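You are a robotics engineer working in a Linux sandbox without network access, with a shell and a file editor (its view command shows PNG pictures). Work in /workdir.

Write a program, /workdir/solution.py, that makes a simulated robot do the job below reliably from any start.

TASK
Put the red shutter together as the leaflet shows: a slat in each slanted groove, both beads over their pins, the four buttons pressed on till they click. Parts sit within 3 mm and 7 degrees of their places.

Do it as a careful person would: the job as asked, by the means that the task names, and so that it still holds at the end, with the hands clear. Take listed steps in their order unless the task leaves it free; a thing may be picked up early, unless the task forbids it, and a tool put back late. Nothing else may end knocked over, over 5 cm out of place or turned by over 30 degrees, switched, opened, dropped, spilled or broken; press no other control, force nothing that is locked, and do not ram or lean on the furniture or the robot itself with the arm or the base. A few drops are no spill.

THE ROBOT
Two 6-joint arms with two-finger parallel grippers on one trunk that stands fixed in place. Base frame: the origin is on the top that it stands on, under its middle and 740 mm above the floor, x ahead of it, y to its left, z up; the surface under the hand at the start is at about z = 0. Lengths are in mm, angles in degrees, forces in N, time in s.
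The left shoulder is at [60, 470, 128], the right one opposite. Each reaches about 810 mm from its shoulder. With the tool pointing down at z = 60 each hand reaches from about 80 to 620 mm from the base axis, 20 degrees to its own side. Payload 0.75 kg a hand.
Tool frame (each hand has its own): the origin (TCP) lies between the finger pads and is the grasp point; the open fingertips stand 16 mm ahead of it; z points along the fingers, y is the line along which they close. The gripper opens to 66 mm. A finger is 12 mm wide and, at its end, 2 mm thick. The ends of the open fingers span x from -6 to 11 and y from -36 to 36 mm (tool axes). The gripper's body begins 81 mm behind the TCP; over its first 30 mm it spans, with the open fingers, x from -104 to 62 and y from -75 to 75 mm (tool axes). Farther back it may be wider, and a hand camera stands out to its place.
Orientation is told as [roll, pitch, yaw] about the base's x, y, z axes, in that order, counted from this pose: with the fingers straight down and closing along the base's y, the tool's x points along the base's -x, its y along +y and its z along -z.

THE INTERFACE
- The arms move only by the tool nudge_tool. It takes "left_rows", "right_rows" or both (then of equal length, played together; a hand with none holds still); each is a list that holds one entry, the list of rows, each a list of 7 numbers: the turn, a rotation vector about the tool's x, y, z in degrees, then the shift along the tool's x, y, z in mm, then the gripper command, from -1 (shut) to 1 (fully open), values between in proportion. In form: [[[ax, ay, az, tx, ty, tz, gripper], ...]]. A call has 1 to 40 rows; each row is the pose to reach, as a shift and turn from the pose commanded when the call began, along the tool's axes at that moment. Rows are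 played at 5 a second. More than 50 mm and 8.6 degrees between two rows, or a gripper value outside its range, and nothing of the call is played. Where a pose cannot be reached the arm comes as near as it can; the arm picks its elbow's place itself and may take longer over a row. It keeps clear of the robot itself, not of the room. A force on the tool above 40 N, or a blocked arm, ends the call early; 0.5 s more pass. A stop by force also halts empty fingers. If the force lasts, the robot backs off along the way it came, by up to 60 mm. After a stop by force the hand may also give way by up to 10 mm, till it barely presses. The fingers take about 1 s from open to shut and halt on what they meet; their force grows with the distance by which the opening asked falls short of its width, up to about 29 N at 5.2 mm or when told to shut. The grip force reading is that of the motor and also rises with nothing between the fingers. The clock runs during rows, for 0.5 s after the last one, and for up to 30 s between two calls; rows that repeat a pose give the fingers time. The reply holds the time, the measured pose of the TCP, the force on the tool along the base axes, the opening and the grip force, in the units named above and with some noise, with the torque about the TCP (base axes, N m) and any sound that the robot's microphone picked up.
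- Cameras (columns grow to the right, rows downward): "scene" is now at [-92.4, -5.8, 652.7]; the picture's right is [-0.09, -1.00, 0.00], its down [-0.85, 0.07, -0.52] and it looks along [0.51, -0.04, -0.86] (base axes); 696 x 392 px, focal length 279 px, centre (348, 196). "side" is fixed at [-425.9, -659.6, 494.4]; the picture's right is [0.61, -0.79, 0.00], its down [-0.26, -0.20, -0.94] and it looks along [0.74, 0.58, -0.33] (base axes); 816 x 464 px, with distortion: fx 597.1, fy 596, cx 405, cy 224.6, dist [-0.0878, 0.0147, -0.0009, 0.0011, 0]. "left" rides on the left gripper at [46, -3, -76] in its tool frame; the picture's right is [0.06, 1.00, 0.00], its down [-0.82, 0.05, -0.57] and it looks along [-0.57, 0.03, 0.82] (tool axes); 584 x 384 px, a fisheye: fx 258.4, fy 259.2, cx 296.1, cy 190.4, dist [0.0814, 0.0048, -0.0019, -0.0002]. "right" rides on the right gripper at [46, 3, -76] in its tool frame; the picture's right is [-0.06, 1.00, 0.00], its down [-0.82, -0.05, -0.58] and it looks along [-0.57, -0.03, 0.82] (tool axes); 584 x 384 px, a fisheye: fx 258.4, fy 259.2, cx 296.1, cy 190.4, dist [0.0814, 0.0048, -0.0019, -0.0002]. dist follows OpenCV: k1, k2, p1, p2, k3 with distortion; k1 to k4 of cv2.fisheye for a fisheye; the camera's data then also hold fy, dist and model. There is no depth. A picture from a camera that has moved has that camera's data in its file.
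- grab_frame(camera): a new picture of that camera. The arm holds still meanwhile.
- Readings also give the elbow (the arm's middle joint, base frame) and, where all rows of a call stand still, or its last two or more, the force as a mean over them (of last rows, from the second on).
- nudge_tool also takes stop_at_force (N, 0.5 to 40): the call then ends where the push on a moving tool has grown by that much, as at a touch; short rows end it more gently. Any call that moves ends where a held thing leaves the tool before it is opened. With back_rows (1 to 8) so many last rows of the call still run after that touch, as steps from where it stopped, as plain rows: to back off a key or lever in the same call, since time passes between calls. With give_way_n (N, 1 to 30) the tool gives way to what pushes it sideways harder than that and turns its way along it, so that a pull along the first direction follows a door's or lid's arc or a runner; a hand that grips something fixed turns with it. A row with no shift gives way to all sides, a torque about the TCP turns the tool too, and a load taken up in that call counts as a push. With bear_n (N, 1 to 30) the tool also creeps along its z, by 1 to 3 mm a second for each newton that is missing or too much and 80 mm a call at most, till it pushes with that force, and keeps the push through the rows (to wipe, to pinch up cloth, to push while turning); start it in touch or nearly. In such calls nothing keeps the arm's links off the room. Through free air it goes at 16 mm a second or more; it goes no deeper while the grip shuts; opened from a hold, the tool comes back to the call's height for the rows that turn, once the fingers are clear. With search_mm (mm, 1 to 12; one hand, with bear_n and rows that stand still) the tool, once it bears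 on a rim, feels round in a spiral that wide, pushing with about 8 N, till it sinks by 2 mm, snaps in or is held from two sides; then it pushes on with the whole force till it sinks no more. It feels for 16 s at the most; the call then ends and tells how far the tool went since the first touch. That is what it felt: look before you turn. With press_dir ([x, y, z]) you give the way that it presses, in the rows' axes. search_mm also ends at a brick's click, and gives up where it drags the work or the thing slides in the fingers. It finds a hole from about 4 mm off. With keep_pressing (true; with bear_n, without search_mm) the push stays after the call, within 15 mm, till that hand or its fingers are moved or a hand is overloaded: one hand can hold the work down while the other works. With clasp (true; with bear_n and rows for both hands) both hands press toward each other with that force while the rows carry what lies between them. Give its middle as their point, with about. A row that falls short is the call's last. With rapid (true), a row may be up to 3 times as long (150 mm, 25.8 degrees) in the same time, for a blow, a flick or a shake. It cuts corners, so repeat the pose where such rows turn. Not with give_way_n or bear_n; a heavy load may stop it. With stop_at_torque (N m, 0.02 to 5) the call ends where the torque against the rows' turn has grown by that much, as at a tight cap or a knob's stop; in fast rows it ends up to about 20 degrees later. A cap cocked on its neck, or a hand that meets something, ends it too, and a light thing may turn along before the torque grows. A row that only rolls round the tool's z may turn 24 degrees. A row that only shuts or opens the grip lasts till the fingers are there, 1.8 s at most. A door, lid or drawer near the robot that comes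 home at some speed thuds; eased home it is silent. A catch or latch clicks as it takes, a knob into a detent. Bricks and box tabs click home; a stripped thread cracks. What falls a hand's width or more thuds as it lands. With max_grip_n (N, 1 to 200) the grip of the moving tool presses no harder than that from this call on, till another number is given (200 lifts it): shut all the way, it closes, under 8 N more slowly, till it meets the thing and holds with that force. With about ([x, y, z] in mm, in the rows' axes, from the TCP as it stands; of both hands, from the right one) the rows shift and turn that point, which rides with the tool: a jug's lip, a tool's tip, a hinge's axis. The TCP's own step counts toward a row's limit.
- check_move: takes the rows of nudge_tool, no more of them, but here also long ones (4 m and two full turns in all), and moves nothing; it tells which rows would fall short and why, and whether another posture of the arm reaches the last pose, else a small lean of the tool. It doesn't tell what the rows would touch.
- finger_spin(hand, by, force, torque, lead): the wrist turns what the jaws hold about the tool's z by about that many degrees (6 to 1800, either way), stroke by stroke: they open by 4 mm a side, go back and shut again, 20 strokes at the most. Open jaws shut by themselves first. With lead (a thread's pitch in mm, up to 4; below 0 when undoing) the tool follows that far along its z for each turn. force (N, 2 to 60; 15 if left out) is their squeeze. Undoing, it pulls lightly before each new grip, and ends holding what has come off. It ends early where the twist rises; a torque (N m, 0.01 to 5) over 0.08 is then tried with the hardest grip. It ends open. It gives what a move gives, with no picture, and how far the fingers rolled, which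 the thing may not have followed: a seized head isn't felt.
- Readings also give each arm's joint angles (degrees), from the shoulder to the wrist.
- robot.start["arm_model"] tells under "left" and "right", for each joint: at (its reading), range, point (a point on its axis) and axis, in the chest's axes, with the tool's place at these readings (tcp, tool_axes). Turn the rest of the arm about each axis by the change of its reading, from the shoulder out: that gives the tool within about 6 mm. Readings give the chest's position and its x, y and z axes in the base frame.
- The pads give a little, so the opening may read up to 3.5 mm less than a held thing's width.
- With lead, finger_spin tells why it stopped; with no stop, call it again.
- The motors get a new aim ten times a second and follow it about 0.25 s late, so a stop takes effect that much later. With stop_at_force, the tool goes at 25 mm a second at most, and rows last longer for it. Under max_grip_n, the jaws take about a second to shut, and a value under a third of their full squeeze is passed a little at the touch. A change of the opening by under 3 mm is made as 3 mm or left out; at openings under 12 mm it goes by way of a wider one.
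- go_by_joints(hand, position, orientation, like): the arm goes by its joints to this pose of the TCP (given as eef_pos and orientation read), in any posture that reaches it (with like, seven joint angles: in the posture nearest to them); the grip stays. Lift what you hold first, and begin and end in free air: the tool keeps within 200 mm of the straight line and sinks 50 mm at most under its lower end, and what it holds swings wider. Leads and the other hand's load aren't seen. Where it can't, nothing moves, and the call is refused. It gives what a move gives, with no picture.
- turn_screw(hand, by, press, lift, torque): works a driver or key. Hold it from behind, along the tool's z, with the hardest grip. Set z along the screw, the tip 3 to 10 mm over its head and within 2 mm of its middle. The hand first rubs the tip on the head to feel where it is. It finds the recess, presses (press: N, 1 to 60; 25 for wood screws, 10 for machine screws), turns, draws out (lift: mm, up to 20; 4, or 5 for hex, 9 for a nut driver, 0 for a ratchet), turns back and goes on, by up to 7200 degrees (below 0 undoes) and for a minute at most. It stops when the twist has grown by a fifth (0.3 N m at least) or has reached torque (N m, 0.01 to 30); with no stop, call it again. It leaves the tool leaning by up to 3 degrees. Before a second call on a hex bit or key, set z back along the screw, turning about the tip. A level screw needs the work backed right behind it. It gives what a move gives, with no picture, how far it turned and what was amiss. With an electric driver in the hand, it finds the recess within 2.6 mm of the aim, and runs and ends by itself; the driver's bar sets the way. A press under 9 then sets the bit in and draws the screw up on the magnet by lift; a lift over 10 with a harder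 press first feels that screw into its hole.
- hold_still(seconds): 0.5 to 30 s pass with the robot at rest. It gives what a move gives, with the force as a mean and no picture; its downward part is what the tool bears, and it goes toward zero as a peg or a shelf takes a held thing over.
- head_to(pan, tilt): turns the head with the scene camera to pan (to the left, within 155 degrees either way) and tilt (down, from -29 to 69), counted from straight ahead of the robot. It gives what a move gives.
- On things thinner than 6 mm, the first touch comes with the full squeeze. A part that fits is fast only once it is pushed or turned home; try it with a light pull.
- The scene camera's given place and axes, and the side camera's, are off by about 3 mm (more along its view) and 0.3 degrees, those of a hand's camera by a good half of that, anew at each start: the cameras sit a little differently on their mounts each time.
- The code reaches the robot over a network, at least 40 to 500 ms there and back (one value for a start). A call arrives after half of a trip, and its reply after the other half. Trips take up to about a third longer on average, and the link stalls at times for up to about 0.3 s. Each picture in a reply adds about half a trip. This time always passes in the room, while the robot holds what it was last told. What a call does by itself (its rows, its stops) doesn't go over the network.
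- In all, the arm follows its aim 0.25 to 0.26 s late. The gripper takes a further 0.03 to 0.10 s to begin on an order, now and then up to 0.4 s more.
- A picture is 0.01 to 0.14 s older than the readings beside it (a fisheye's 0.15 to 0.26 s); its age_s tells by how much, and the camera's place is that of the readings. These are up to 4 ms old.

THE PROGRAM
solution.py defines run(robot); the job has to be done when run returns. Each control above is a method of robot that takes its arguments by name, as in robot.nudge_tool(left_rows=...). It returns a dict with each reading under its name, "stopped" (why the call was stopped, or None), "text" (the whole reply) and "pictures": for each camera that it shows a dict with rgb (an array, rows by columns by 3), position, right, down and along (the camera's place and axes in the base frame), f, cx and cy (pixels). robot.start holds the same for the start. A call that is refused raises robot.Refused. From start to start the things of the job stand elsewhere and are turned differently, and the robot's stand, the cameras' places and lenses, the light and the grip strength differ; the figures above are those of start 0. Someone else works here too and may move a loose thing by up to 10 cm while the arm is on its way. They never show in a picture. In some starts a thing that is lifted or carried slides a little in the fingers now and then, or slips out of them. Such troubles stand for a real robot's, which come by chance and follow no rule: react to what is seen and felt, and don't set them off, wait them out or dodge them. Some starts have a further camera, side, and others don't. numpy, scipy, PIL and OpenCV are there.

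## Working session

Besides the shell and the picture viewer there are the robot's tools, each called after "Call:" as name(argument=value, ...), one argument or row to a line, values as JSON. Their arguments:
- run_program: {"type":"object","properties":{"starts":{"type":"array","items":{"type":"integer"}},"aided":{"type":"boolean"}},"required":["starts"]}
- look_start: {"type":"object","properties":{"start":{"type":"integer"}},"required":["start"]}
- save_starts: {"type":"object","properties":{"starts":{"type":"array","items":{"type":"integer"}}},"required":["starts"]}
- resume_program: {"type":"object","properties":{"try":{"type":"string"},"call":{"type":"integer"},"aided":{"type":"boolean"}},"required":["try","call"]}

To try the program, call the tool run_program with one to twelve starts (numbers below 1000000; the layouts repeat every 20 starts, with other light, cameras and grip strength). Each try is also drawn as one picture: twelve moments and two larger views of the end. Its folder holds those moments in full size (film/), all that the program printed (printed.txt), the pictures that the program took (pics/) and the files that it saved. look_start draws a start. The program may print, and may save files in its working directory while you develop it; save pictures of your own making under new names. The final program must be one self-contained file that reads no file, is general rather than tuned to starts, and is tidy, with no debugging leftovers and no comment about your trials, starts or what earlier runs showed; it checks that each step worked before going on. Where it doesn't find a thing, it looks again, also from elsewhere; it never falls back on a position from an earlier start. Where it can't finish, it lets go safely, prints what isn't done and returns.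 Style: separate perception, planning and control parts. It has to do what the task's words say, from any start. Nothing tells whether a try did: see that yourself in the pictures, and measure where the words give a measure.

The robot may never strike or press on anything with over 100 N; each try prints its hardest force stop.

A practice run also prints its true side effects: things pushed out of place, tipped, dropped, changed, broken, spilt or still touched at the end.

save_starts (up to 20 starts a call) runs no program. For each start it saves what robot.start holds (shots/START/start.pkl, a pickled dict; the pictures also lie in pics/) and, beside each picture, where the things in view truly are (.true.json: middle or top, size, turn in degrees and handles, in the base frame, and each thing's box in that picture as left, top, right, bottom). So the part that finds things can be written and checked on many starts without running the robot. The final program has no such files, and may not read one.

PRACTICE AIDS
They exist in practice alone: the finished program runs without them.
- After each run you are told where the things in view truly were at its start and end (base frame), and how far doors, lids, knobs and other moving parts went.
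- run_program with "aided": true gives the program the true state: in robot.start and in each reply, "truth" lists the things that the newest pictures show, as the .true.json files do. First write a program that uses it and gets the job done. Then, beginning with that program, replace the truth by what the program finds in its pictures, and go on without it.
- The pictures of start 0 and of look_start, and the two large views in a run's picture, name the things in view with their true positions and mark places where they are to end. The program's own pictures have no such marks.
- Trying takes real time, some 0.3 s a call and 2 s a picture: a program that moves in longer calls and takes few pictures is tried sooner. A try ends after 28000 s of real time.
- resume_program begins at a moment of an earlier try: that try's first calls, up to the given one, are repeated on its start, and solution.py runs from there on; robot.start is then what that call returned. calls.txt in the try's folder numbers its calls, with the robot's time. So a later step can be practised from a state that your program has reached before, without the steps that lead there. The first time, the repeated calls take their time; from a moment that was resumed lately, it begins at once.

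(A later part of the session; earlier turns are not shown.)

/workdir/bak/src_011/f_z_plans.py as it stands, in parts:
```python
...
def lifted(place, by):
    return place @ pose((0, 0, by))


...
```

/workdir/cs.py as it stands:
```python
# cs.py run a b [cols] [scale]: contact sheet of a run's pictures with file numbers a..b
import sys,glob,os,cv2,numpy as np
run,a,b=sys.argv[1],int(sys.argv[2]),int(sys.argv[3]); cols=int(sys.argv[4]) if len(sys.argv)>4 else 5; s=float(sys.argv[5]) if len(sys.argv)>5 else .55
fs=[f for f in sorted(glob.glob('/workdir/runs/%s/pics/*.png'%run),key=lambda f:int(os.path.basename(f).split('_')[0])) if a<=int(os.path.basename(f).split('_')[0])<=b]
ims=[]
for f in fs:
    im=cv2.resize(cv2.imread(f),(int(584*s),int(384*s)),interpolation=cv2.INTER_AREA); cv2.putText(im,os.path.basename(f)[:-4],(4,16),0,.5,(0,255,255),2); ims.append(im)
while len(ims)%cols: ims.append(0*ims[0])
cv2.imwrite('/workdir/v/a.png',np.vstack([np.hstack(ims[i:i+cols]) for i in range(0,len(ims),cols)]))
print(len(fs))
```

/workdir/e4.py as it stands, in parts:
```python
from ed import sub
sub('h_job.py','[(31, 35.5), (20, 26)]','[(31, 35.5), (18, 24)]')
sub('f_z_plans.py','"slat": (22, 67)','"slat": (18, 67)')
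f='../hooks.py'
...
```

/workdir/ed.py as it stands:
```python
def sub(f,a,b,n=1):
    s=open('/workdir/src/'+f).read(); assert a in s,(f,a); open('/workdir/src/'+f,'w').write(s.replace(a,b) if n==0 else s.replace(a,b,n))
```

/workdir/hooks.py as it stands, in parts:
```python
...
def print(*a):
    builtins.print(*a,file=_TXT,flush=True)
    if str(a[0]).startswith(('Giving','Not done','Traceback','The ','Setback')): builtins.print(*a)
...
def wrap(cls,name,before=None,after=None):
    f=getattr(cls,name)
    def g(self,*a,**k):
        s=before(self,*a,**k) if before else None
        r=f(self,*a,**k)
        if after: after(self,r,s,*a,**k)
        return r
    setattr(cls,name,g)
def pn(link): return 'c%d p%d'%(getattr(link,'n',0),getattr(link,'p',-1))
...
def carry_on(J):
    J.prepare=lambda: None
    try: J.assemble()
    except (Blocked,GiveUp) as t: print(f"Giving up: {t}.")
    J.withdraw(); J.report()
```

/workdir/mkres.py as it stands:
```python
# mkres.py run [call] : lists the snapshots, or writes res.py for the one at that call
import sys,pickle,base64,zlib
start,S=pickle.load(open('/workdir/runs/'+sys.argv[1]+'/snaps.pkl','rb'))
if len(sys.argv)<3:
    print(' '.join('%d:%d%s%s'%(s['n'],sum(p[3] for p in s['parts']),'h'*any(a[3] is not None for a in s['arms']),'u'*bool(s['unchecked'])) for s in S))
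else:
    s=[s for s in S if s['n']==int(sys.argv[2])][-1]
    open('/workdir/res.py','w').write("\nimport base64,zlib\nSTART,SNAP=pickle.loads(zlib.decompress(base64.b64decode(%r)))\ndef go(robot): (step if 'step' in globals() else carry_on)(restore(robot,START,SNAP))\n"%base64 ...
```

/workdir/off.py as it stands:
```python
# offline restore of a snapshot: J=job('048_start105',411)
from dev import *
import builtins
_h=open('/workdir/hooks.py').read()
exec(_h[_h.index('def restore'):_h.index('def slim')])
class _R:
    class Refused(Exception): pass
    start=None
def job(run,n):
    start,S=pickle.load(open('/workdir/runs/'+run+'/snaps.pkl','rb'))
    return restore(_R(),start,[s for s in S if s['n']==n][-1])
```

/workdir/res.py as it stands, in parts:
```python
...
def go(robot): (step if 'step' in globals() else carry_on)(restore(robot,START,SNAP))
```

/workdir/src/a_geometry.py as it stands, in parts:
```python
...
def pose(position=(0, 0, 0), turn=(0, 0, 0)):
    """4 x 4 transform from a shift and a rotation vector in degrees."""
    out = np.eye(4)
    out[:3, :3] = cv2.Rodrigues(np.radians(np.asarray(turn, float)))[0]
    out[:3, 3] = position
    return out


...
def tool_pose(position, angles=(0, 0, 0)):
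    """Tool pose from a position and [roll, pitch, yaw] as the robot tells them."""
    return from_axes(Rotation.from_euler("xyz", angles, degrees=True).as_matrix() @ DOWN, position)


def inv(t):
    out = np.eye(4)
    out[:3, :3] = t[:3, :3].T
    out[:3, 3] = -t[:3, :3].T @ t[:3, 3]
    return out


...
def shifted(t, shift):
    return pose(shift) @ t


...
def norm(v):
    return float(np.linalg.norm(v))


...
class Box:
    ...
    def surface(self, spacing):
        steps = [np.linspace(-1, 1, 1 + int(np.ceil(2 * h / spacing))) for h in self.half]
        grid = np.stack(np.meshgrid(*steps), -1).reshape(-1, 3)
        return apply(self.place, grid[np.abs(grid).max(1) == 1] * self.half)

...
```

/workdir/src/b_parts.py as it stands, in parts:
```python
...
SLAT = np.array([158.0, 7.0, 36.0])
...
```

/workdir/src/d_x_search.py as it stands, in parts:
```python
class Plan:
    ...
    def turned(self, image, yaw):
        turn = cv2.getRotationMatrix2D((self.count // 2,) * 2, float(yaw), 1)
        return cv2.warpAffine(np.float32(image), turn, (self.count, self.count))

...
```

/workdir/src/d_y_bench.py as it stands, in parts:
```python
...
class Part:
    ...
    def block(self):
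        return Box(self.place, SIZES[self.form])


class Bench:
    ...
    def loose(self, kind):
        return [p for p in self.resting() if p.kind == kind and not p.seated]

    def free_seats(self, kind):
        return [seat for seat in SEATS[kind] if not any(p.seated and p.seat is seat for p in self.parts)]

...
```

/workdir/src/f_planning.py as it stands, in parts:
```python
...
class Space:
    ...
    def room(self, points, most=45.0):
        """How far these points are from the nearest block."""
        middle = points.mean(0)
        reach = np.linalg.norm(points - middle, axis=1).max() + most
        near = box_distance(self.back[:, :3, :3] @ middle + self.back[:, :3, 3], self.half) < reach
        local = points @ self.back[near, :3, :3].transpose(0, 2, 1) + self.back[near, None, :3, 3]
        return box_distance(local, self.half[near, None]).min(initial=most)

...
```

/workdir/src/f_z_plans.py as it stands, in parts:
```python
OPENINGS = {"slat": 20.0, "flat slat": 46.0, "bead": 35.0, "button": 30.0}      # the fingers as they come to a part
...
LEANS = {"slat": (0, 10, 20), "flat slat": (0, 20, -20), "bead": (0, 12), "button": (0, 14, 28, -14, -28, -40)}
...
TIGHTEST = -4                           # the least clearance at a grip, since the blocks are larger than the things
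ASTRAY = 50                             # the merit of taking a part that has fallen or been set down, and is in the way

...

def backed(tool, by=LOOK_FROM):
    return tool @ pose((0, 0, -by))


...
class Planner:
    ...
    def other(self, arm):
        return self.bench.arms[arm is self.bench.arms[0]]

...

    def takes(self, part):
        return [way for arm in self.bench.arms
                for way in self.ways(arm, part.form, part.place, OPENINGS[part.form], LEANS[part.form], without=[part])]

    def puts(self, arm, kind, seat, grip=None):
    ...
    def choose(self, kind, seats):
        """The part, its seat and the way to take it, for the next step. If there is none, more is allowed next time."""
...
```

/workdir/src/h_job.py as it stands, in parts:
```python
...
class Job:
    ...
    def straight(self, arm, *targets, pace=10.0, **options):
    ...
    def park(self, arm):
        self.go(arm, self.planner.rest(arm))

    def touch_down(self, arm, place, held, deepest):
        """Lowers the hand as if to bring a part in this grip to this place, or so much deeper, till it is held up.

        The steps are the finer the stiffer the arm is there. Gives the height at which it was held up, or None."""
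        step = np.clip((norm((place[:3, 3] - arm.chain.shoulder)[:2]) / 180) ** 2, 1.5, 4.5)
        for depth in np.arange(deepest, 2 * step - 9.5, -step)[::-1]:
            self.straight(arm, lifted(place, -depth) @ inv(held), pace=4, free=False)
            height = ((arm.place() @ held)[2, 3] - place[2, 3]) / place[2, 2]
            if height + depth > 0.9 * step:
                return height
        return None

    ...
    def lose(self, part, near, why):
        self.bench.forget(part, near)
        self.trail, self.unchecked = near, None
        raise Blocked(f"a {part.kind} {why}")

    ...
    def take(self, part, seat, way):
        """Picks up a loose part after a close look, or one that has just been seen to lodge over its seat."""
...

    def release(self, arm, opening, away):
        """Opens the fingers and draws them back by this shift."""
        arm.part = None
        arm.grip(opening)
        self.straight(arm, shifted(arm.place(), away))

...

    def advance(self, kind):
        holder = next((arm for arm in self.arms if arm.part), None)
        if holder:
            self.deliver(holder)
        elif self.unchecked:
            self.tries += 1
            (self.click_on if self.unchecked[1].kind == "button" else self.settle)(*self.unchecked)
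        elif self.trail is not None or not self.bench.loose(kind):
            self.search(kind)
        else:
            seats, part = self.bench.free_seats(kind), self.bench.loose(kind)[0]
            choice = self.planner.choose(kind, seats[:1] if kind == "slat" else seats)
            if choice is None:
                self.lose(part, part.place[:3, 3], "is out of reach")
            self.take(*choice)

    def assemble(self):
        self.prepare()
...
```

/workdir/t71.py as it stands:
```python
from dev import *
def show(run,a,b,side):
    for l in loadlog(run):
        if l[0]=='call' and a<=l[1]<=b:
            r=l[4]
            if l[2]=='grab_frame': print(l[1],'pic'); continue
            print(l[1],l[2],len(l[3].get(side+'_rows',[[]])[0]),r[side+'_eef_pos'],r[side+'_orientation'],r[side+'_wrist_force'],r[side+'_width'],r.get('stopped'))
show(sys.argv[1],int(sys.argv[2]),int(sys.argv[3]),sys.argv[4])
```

View /workdir/v/a.png

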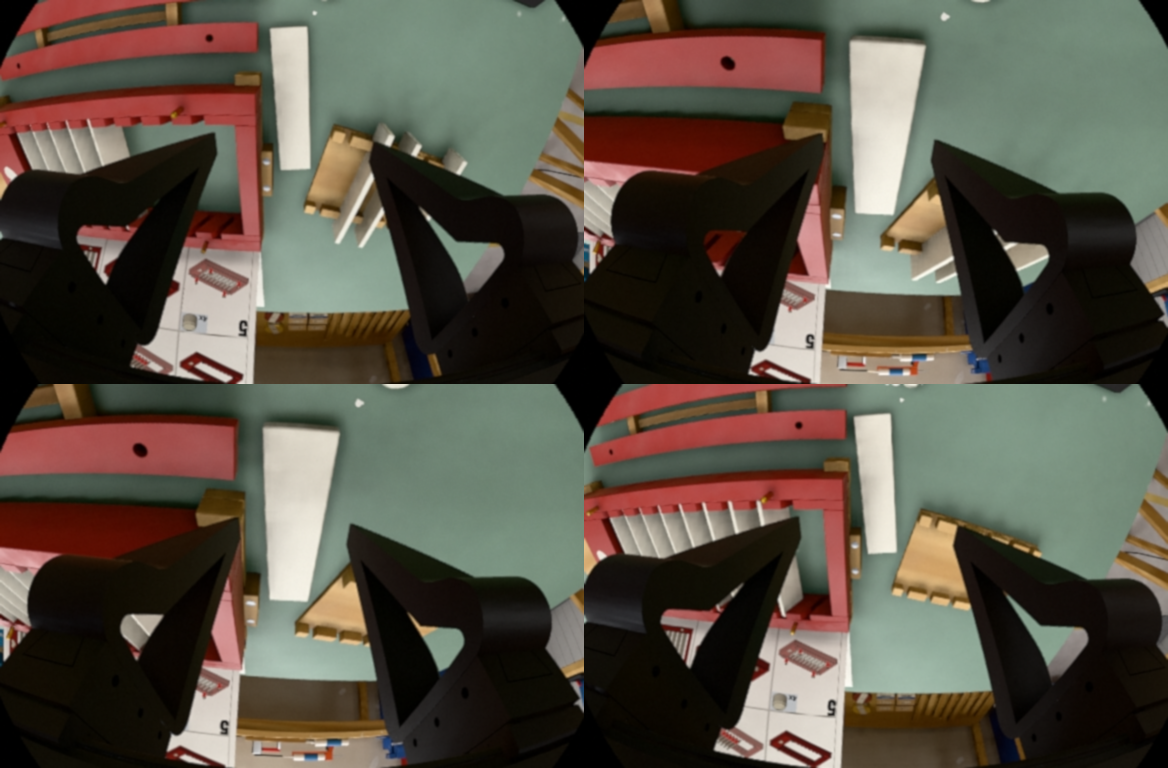

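```bash
cd /workdir && python3 - <<'EOF'
from ed import sub
sub('f_z_plans.py','''ASTRAY = 50  ''','''ROOMY = 18                              # the merit of a grip that has room enough
ASTRAY = 50  ''')
sub('f_z_plans.py','''def backed(tool''','''ON_TOP = inv(tool_pose((0, 0, SLAT[1] / 2)) @ pose((-2, 0, -16)))      # a flat slat under the shut fingertips


def backed(tool''')
sub('f_z_plans.py','''    def takes(self, part):
        return [way for arm in self.bench.arms
                for way in self.ways(arm, part.form, part.place, OPENINGS[part.form], LEANS[part.form], without=[part])]
''','''    def takes(self, part, shift=(0, 0, 0)):
        place = shifted(part.place, shift)
        return [way for arm in self.bench.arms
                for way in self.ways(arm, part.form, place, OPENINGS[part.form], LEANS[part.form], without=[part])]

    def slide(self, part):
        """For a slat that lies flat on the table with no room for the fingers: a way and a shift to draw it out."""
        def comfort(shift):
            return max((way.merit for way in self.takes(part, shift)), default=-np.inf)

        if part.form != "flat slat" or part.place[2, 3] > 6 or comfort((0, 0, 0)) > ROOMY:
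            return None
        ways = [way for arm in self.bench.arms
                for way in self.ways(arm, part.form, part.place, 0, without=[part], grip=ON_TOP)]
        space, points = self.space(self.bench.arms[0], without=[part], alone=True), part.block().surface(6)
        shifts = [length * turned((0, 0, bearing))[:3, 0] for length in (15, 30, 60) for bearing in range(0, 360, 20)]
        shifts = [shift for shift in shifts if all(space.room(points + share * shift) >= min(space.room(points), 2)
                                                   for share in (0.25, 0.5, 0.75, 1))]
        shift = max(shifts, key=lambda shift: comfort(shift) - norm(shift) / 10, default=None)
        if not ways or shift is None or comfort(shift) <= comfort((0, 0, 0)) + 5:
            return None
        return part, max(ways, key=lambda way: way.merit), shift
''')
sub('h_job.py','''            self.straight(arm, lifted(place, -depth) @ inv(held), pace=4, free=False)
''','''            self.straight(arm, lifted(place, -depth) @ inv(held), pace=4, free=False, stop_at_force=25)
''')
sub('h_job.py','''    def release(self, arm, opening, away):''','''    def draw_out(self, part, way, shift):
        """Slides a flat slat over the table with the shut fingertips on its top; then it has to be looked for anew."""
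        arm, place = way.arm, part.place @ way.spin
        self.park(self.planner.other(arm))
        self.planner.failed.append(place @ inv(ON_TOP))
        arm.opening = 0
        self.go(arm, lifted(place, 25) @ inv(ON_TOP))
        height = self.touch_down(arm, place, ON_TOP, 9)
        if height is not None and abs(height) < 5:
            self.straight(arm, shifted(lifted(arm.place() @ ON_TOP, -2.5), shift) @ inv(ON_TOP), pace=4, free=False,
                          stop_at_force=25)
        self.straight(arm, backed(arm.place()), free=False)
        self.lose(part, part.place[:3, 3] + shift, "had to be drawn into the open")

    def release(self, arm, opening, away):''')
sub('h_job.py','''        else:
            seats, part = self.bench.free_seats(kind), self.bench.loose(kind)[0]
            choice = self.planner.choose(kind, seats[:1] if kind == "slat" else seats)
            if choice is None:
                self.lose(part, part.place[:3, 3], "is out of reach")
            self.take(*choice)
''','''        else:
            self.fetch(kind)
''')
sub('h_job.py','''    def advance(self, kind):''','''    def fetch(self, kind):
        seats, parts = self.bench.free_seats(kind), self.bench.loose(kind)
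        for slide in filter(None, map(self.planner.slide, parts)):
            self.draw_out(*slide)
        choice = self.planner.choose(kind, seats[:1] if kind == "slat" else seats)
        if choice is None:
            self.lose(parts[0], parts[0].place[:3, 3], "is out of reach")
        self.take(*choice)

    def advance(self, kind):''')
EOF
cat >> hooks.py <<'EOF'
wrap(Job,'draw_out',lambda J,part,way,shift: print(pn(J.link),'DRAW',part.place[:3,3].round(),way.arm.side,shift.round()))
EOF
cat > t77.py <<'EOF'
from off import *
import time
for n in (232,374):
    J=job('051_start120',n); B=J.bench; P=J.planner
    part=[p for p in B.loose('slat') if p.form=='flat slat'][0]; t=time.time(); s=P.slide(part)
    print(n,[(w.lean,round(w.merit)) for w in P.takes(part)],s and (s[1].arm.side,s[1].merit,s[2],[(w.lean,round(w.merit)) for w in P.takes(part,s[2])]),'%.1fs'%(time.time()-t))
EOF
python3 t77.py; awk 'length>120' src/*.py; python3 mkres.py 051_start120 232 && cat > exp21.py <<'EOF'

def step(J):
    global STEPS
    STEPS=9; carry_on(J)
EOF
SB=14 ./mk.sh res.py exp21.py
```

```text
232 [(20, 0)] ('left', np.float64(30.42401051095146), array([-30.,   0.,   0.]), [(0, 19), (20, 11)]) 0.3s
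374 [(20, 3)] ('left', np.float64(30.424936640268342), array([-30.,   0.,   0.]), [(0, 17), (20, 11)]) 0.3s
```

Call:
resume_program(
  try="051_start120",
  call=232,
)

```text
start 120: the program ran to its end; ended at 1110 s after 73 calls; force stops 0; side effects: none; picture: runs/052_start120/film.png
truly, at the start (base frame, mm): shutter slat middle [424.0, 436.0, 24.0], turned -90.0 degrees; shutter slat middle [417.0, 403.0, 24.0], turned -90.0 degrees; shutter slat middle [409.0, 370.0, 24.0], turned -90.0 degrees; shutter slat middle [402.0, 337.0, 24.0], turned -90.0 degrees; shutter slat middle [394.0, 303.0, 24.0], turned -90.0 degrees; shutter slat middle [385.0, -241.0, 24.0], turned -90.0 degrees; shutter slat middle [397.0, -273.0, 24.0], turned -90.0 degrees; shutter slat middle [409.0, -304.0, 24.0], turned -90.0 degrees; shutter slat middle [421.0, -336.0, 24.0], turned -90.0 degrees; cover bead middle [194.0, 43.0, 17.0], turned -90.0 degrees; cover bead middle [243.0, 43.0, 17.0], turned -90.0 degrees; wooden button middle [138.0, 19.0, 8.0], turned -72.0 degrees; wooden button middle [197.0, 277.0, 8.0], turned 110.0 degrees; wooden button middle [83.0, -58.0, 8.0], turned -146.0 degrees; wooden button middle [138.0, -336.0, 8.0], turned -172.0 degrees; red shutter frame middle [390.0, 20.0, 40.0], turned -90.0 degrees
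truly, at the end (base frame, mm): 
Setback: a slat had to be drawn into the open.
Setback: a slat had to be drawn into the open.
Giving up: too much went wrong.
Not done: 3 of 9 slats are not in place.
Not done: 2 of 2 beads are not in place.
Not done: 4 of 4 buttons are not in place.
```

```bash
cd /workdir && cut -c1-170 runs/052_start120/log.txt; python3 t71.py 052_start120 1 36 left | cut -c1-130; python3 cs.py 052_start120 0 999 4 0.55; ls runs/052_start120/pics/*.png | wc -l
```

```text
c0 p-1 DRAW [307. 256.   3.] left [-30.   0.   0.]
Setback: a slat had to be drawn into the open.
c7 p0 look slat flat slat [277. 256.   0.] lacking 0
c7 p0 DRAW [303. 256.   3.] left [-15.   0.   0.]
Setback: a slat had to be drawn into the open.
c14 p1 look slat flat slat [288. 256.   0.] lacking 0
c14 p1 TAKE slat [417. 439.  23.] -> [ 0. 56. 32.] left 0 t=958
c20 p2  PASS
   p3 offered [ 0.2 -1.4 -0.6  0.   0.  -0. ] 102/1.00
   p4 held d [-2.4 -0.   0.  -0.  -0.1 -0.1] 78/0.91/0.92 
   stand d -0.4 calls 2 F [-5.4, -9.3, 5.6]
   p5 held d [ 0.   0.   0.1 -0.   0.1 -0. ] 75/0.88/0.91 75/0.88/0.91 75/0.89/0.91 
   above [ 0.6  0.1 47.4  0.1 -0.2 -0.2] right
   p6 stage [-0.  -0.2 29.7  0.3  0.  -0. ] F [-4.8, -8.8, 1.6] d [-0.4  0.1  0.1 -0.   0.1 -0.1] 78/0.92 
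   p7 stage [ 0.4 -0.3 17.6  0.3  0.1  0. ] F [-5.3, -7.8, 2.5] d [-0.4  0.   0.1 -0.   0.1  0. ] 74/0.92 
   last [ 0.4 -0.3 17.6  0.3  0.1  0. ] F [-5.3, -7.8, 2.5]
   p8 seated -1.0 353/0.96 63/0.97 
c47 p8 TAKE slat [402. 373.  24.] -> [ 0. 90. 32.] left 0 t=1048
Giving up: too much went wrong.
c54 p9  SET DOWN
   p10 held d [-0.3  0.2  6.1 -0.5 -5.   0.1] 63/0.73/0.75 76/0.86/0.88 
   stand d -11.5 calls 13 F [-2.3, -0.5, 17.8]
Not done: 3 of 9 slats are not in place.
Not done: 2 of 2 beads are not in place.
Not done: 4 of 4 buttons are not in place.
END real 152 cpu 32
1 nudge_tool 8 [313.6, 245.5, 47.3] [-0.8, -2.0, 4.6] [0.2, 0.0, 4.3] 0.0 None
2 nudge_tool 11 [314.6, 246.1, 23.0] [-0.8, -2.0, 4.7] [-0.2, 0.1, 3.5] 0.0 None
3 nudge_tool 5 [314.6, 246.3, 22.7] [-1.0, -1.8, 4.8] [-2.3, 1.8, 12.3] 0.0 None
4 nudge_tool 12 [288.8, 245.6, 22.9] [-1.4, -2.1, 5.0] [6.5, -4.8, 1.0] 0.0 None
5 nudge_tool 9 [289.4, 246.3, 73.7] [-1.2, -2.1, 5.2] [1.4, -1.9, -3.5] 0.0 None
6 nudge_tool 8 [252.6, 249.2, 190.4] [-0.5, -1.8, -0.2] [0.1, -0.3, -4.4] 65.9 None
7 pic
8 nudge_tool 31 [307.6, 246.2, 47.5] [0.8, 1.6, -174.6] [0.7, 0.1, 2.7] 0.0 None
9 nudge_tool 11 [308.0, 245.2, 23.4] [0.7, 1.9, -175.1] [0.9, -0.7, 2.2] 0.0 None
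10 nudge_tool 6 [308.7, 244.9, 22.4] [0.9, 1.9, -175.2] [0.1, -0.1, 12.9] 0.0 None
11 nudge_tool 8 [298.1, 244.1, 22.8] [1.4, 2.4, -175.0] [5.3, -3.7, 2.3] 0.0 None
12 nudge_tool 9 [298.2, 245.4, 72.5] [1.4, 2.5, -175.2] [0.3, -1.0, -5.6] 0.0 None
13 nudge_tool 31 [263.6, 246.9, 190.1] [-0.6, -1.8, -0.5] [1.4, -1.2, -4.1] 65.9 None
14 pic
15 nudge_tool 11 [394.1, 443.4, 86.3] [1.7, -1.6, -12.7] [-5.7, 1.4, 0.8] 20.3 None
16 pic
17 nudge_tool 7 [395.1, 442.0, 63.2] [1.7, -1.8, -12.8] [0.6, 1.3, 3.2] 20.3 None
18 nudge_tool 11 [395.4, 442.1, 37.0] [1.6, -1.8, -12.8] [2.3, 0.1, 3.2] 20.3 None
19 nudge_tool 2 [394.9, 442.2, 36.6] [1.6, -1.8, -12.9] [0.8, -0.4, 4.9] 5.9 None
20 nudge_tool 9 [395.6, 441.5, 86.4] [1.5, -1.6, -12.7] [2.3, 0.5, -5.7] 5.9 None
21 nudge_tool 30 [396.7, 6.3, 230.5] [86.5, 60.1, 177.2] [-5.8, 5.5, 0.1] 5.9 None
22 nudge_tool 0 [397.2, 5.9, 230.5] [86.6, 60.1, 177.3] [-4.0, 3.8, -0.3] 5.9 None
23 pic
24 nudge_tool 0 [397.7, 5.7, 230.3] [86.7, 60.1, 177.3] [-3.4, 2.4, 0.0] 5.9 None
25 nudge_tool 0 [398.3, 5.9, 230.3] [86.6, 60.1, 177.3] [-2.5, 3.5, 0.4] 5.9 None
26 nudge_tool 2 [398.5, 6.0, 230.3] [86.6, 60.1, 177.3] [-1.2, 0.6, -0.4] 32.0 None
27 nudge_tool 9 [399.9, 56.0, 231.2] [86.4, 60.3, 177.1] [6.8, -5.6, -3.4] 32.0 None
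28 nudge_tool 26 [279.8, 468.3, 231.7] [1.1, -1.6, 0.1] [4.7, -1.4, 3.0] 32.0 None
29 nudge_tool 0 [279.5, 468.5, 231.3] [1.1, -1.6, 0.1] [4.2, -0.2, 2.1] 32.0 None
30 pic
31 nudge_tool 0 [279.1, 468.6, 231.2] [1.1, -1.6, 0.2] [3.1, -0.1, 2.5] 32.0 None
32 nudge_tool 0 [279.0, 468.6, 231.2] [1.1, -1.6, 0.2] [2.9, -0.2, 1.7] 32.0 None
33 nudge_tool 0 [279.0, 468.7, 231.2] [1.1, -1.6, 0.0] [3.1, -1.1, 1.4] 32.0 None
34 pic
35 nudge_tool 0 [278.8, 469.0, 231.1] [1.2, -1.7, -0.4] [3.5, 0.0, 0.6] 32.0 None
36 nudge_tool 0 [278.7, 469.0, 231.1] [1.2, -1.7, -0.4] [3.2, -0.1, 1.2] 32.0 None
12
12
```

View /workdir/v/a.png

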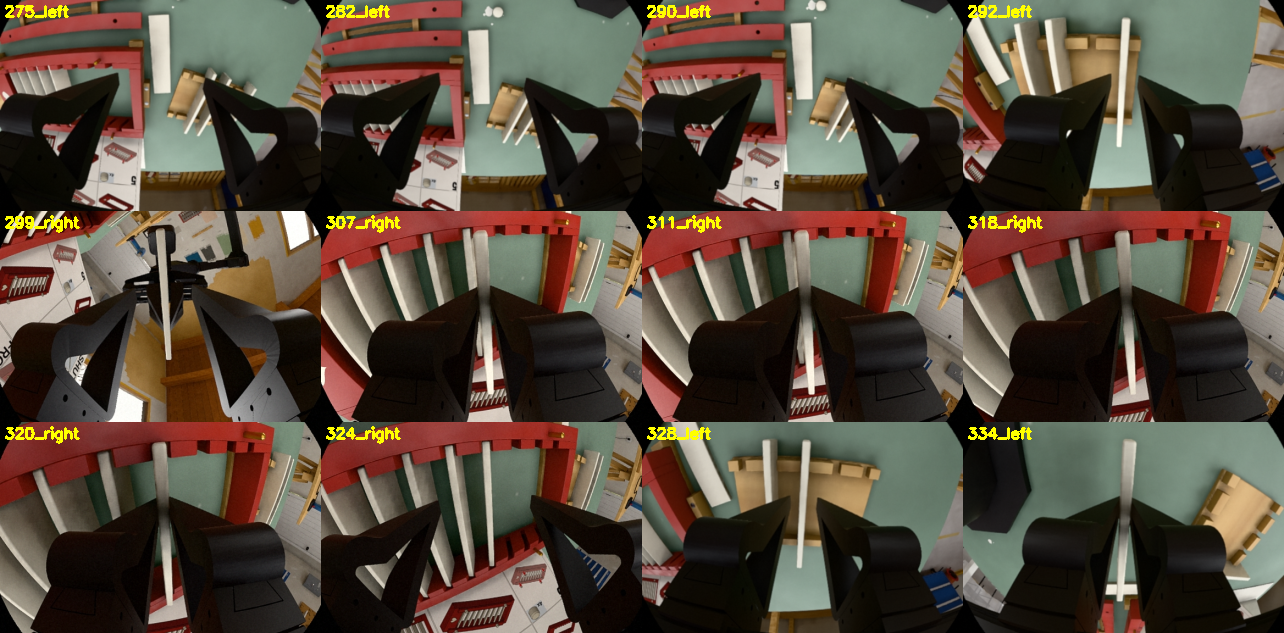

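```bash
cd /workdir; ls; wc -l src/*.py
```

```text
bak
base_dev.py
bt.py
cl.py
cs.py
cz.py
dev.py
dry.py
e1.py
e2.py
e3.py
e4.py
ed.py
exp1.py
exp10.py
exp11.py
exp12.py
exp13.py
exp14.py
exp15.py
exp15a.py
exp16.py
exp17.py
exp18.py
exp19.py
exp2.py
exp20.py
exp21.py
exp3.py
exp4.py
exp5.py
exp6.py
exp7.py
exp8.py
exp9.py
geo.py
hooks.py
kin1.py
lint.py
meas1.py
meas2.py
mk.sh
mkres.py
off.py
pics
plot.py
replay.py
res.py
runs
s1.py
s2.py
s3.py
s4.py
s5.py
s6.py
s7.py
s8.py
sheet.py
shots
smoke.py
solution.py
src
start0
t1.py
t10.py
t11.py
t12.py
t13.py
t14.py
t15.py
t16.py
t17.py
t18.py
t19.py
t2.py
t20.py
t21.py
t22.py
t23.py
t24.py
t25.py
t26.py
t27.py
t28.py
t29.py
t3.py
t30.py
t31.py
t32.py
t33.py
t34.py
t35.py
t36.py
t37.py
t38.py
t4.py
t40.py
t41.py
t42.py
t43.py
t44.py
t45.py
t46.py
t47.py
t48.py
t49.py
t5.py
t50.py
t51.py
t52.py
t53.py
t54.py
t55.py
t56.py
t57.py
t58.py
t59.py
t6.py
t60.py
t61.py
t62.py
t63.py
t64.py
t65.py
t66.py
t67.py
t7.py
t70.py
t71.py
t72.py
t73.py
t74.py
t75.py
t76.py
t77.py
t8.py
t9.py
truth.py
v
x_click.py
   17 src/00_head.py
  126 src/a_geometry.py
   41 src/b_parts.py
  191 src/c_vision.py
   54 src/d_shapes.py
   96 src/d_x_search.py
  224 src/d_y_bench.py
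  150 src/e_kinematics.py
  140 src/f_planning.py
  220 src/f_z_plans.py
  168 src/g_arm.py
  490 src/h_job.py
 1917 total
```

```bash
cd /workdir; diff -ru bak/src_051 src
```

```text
diff -ru bak/src_051/f_z_plans.py src/f_z_plans.py
--- bak/src_051/f_z_plans.py	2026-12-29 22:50:15.837372436 +0000
+++ src/f_z_plans.py	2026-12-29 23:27:55.899634563 +0000
@@ -7,6 +7,7 @@
 LOOK_FROM, WIDE = 50.0, 66.0
 PASSING, SETTING_DOWN = 6, 100          # what these ways to change the grip cost in merit
 TIGHTEST = -4                           # the least clearance at a grip, since the blocks are larger than the things
+ROOMY = 18                              # the merit of a grip that has room enough
 ASTRAY = 50                             # the merit of taking a part that has fallen or been set down, and is in the way
 
 # From a slat's axes in the hand that gives it to its axes in the hand that takes it, and how far the first points down.
@@ -21,6 +22,9 @@
     return inv(pose(tips, (0, -lean, 0)) @ tool_pose((0, 0, 0)) @ pose((-2, 0, -16)))
 
 
+ON_TOP = inv(tool_pose((0, 0, SLAT[1] / 2)) @ pose((-2, 0, -16)))      # a flat slat under the shut fingertips
+
+
 def backed(tool, by=LOOK_FROM):
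     return tool @ pose((0, 0, -by))
 
@@ -108,9 +112,28 @@
                     best[lean] = Way(arm, spin, lean, merit)
         return sorted(best.values(), key=lambda way: -way.merit)
 
-    def takes(self, part):
+    def takes(self, part, shift=(0, 0, 0)):
+        place = shifted(part.place, shift)
         return [way for arm in self.bench.arms
-                for way in self.ways(arm, part.form, part.place, OPENINGS[part.form], LEANS[part.form], without=[part])]
+                for way in self.ways(arm, part.form, place, OPENINGS[part.form], LEANS[part.form], without=[part])]
+
+    def slide(self, part):
+        """For a slat that lies flat on the table with no room for the fingers: a way and a shift to draw it out."""
+        def comfort(shift):
+            return max((way.merit for way in self.takes(part, shift)), default=-np.inf)
+
+        if part.form != "flat slat" or part.place[2, 3] > 6 or comfort((0, 0, 0)) > ROOMY:
+            return None
+        ways = [way for arm in self.bench.arms
+                for way in self.ways(arm, part.form, part.place, 0, without=[part], grip=ON_TOP)]
+        space, points = self.space(self.bench.arms[0], without=[part], alone=True), part.block().surface(6)
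+        shifts = [length * turned((0, 0, bearing))[:3, 0] for length in (15, 30, 60) for bearing in range(0, 360, 20)]
+        shifts = [shift for shift in shifts if all(space.room(points + share * shift) >= min(space.room(points), 2)
+                                                   for share in (0.25, 0.5, 0.75, 1))]
+        shift = max(shifts, key=lambda shift: comfort(shift) - norm(shift) / 10, default=None)
+        if not ways or shift is None or comfort(shift) <= comfort((0, 0, 0)) + 5:
+            return None
+        return part, max(ways, key=lambda way: way.merit), shift
 
     def puts(self, arm, kind, seat, grip=None):
         leans = (0,) if kind == "slat" else LEANS[kind]
diff -ru bak/src_051/h_job.py src/h_job.py
--- bak/src_051/h_job.py	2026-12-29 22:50:15.837423164 +0000
+++ src/h_job.py	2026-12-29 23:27:55.900088314 +0000
@@ -85,7 +85,7 @@
         The steps are the finer the stiffer the arm is there. Gives the height at which it was held up, or None."""
         step = np.clip((norm((place[:3, 3] - arm.chain.shoulder)[:2]) / 180) ** 2, 1.5, 4.5)
         for depth in np.arange(deepest, 2 * step - 9.5, -step)[::-1]:
-            self.straight(arm, lifted(place, -depth) @ inv(held), pace=4, free=False)
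+            self.straight(arm, lifted(place, -depth) @ inv(held), pace=4, free=False, stop_at_force=25)
             height = ((arm.place() @ held)[2, 3] - place[2, 3]) / place[2, 2]
             if height + depth > 0.9 * step:
                 return height
@@ -212,6 +212,20 @@
         part.seated, self.unchecked, self.tries = False, None, 0
         self.straight(arm, backed(arm.place(), LOOK_FROM))
 
+    def draw_out(self, part, way, shift):
+        """Slides a flat slat over the table with the shut fingertips on its top; then it has to be looked for anew."""
+        arm, place = way.arm, part.place @ way.spin
+        self.park(self.planner.other(arm))
+        self.planner.failed.append(place @ inv(ON_TOP))
+        arm.opening = 0
+        self.go(arm, lifted(place, 25) @ inv(ON_TOP))
+        height = self.touch_down(arm, place, ON_TOP, 9)
+        if height is not None and abs(height) < 5:
+            self.straight(arm, shifted(lifted(arm.place() @ ON_TOP, -2.5), shift) @ inv(ON_TOP), pace=4, free=False,
+                          stop_at_force=25)
+        self.straight(arm, backed(arm.place()), free=False)
+        self.lose(part, part.place[:3, 3] + shift, "had to be drawn into the open")
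+
     def release(self, arm, opening, away):
         """Opens the fingers and draws them back by this shift."""
         arm.part = None
@@ -412,6 +426,15 @@
 
     # ---- the whole job
 
+    def fetch(self, kind):
+        seats, parts = self.bench.free_seats(kind), self.bench.loose(kind)
+        for slide in filter(None, map(self.planner.slide, parts)):
+            self.draw_out(*slide)
+        choice = self.planner.choose(kind, seats[:1] if kind == "slat" else seats)
+        if choice is None:
+            self.lose(parts[0], parts[0].place[:3, 3], "is out of reach")
+        self.take(*choice)
+
     def advance(self, kind):
         holder = next((arm for arm in self.arms if arm.part), None)
         if holder:
@@ -422,11 +445,7 @@
         elif self.trail is not None or not self.bench.loose(kind):
             self.search(kind)
         else:
-            seats, part = self.bench.free_seats(kind), self.bench.loose(kind)[0]
-            choice = self.planner.choose(kind, seats[:1] if kind == "slat" else seats)
-            if choice is None:
-                self.lose(part, part.place[:3, 3], "is out of reach")
-            self.take(*choice)
+            self.fetch(kind)
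 
     def assemble(self):
         self.prepare()
```

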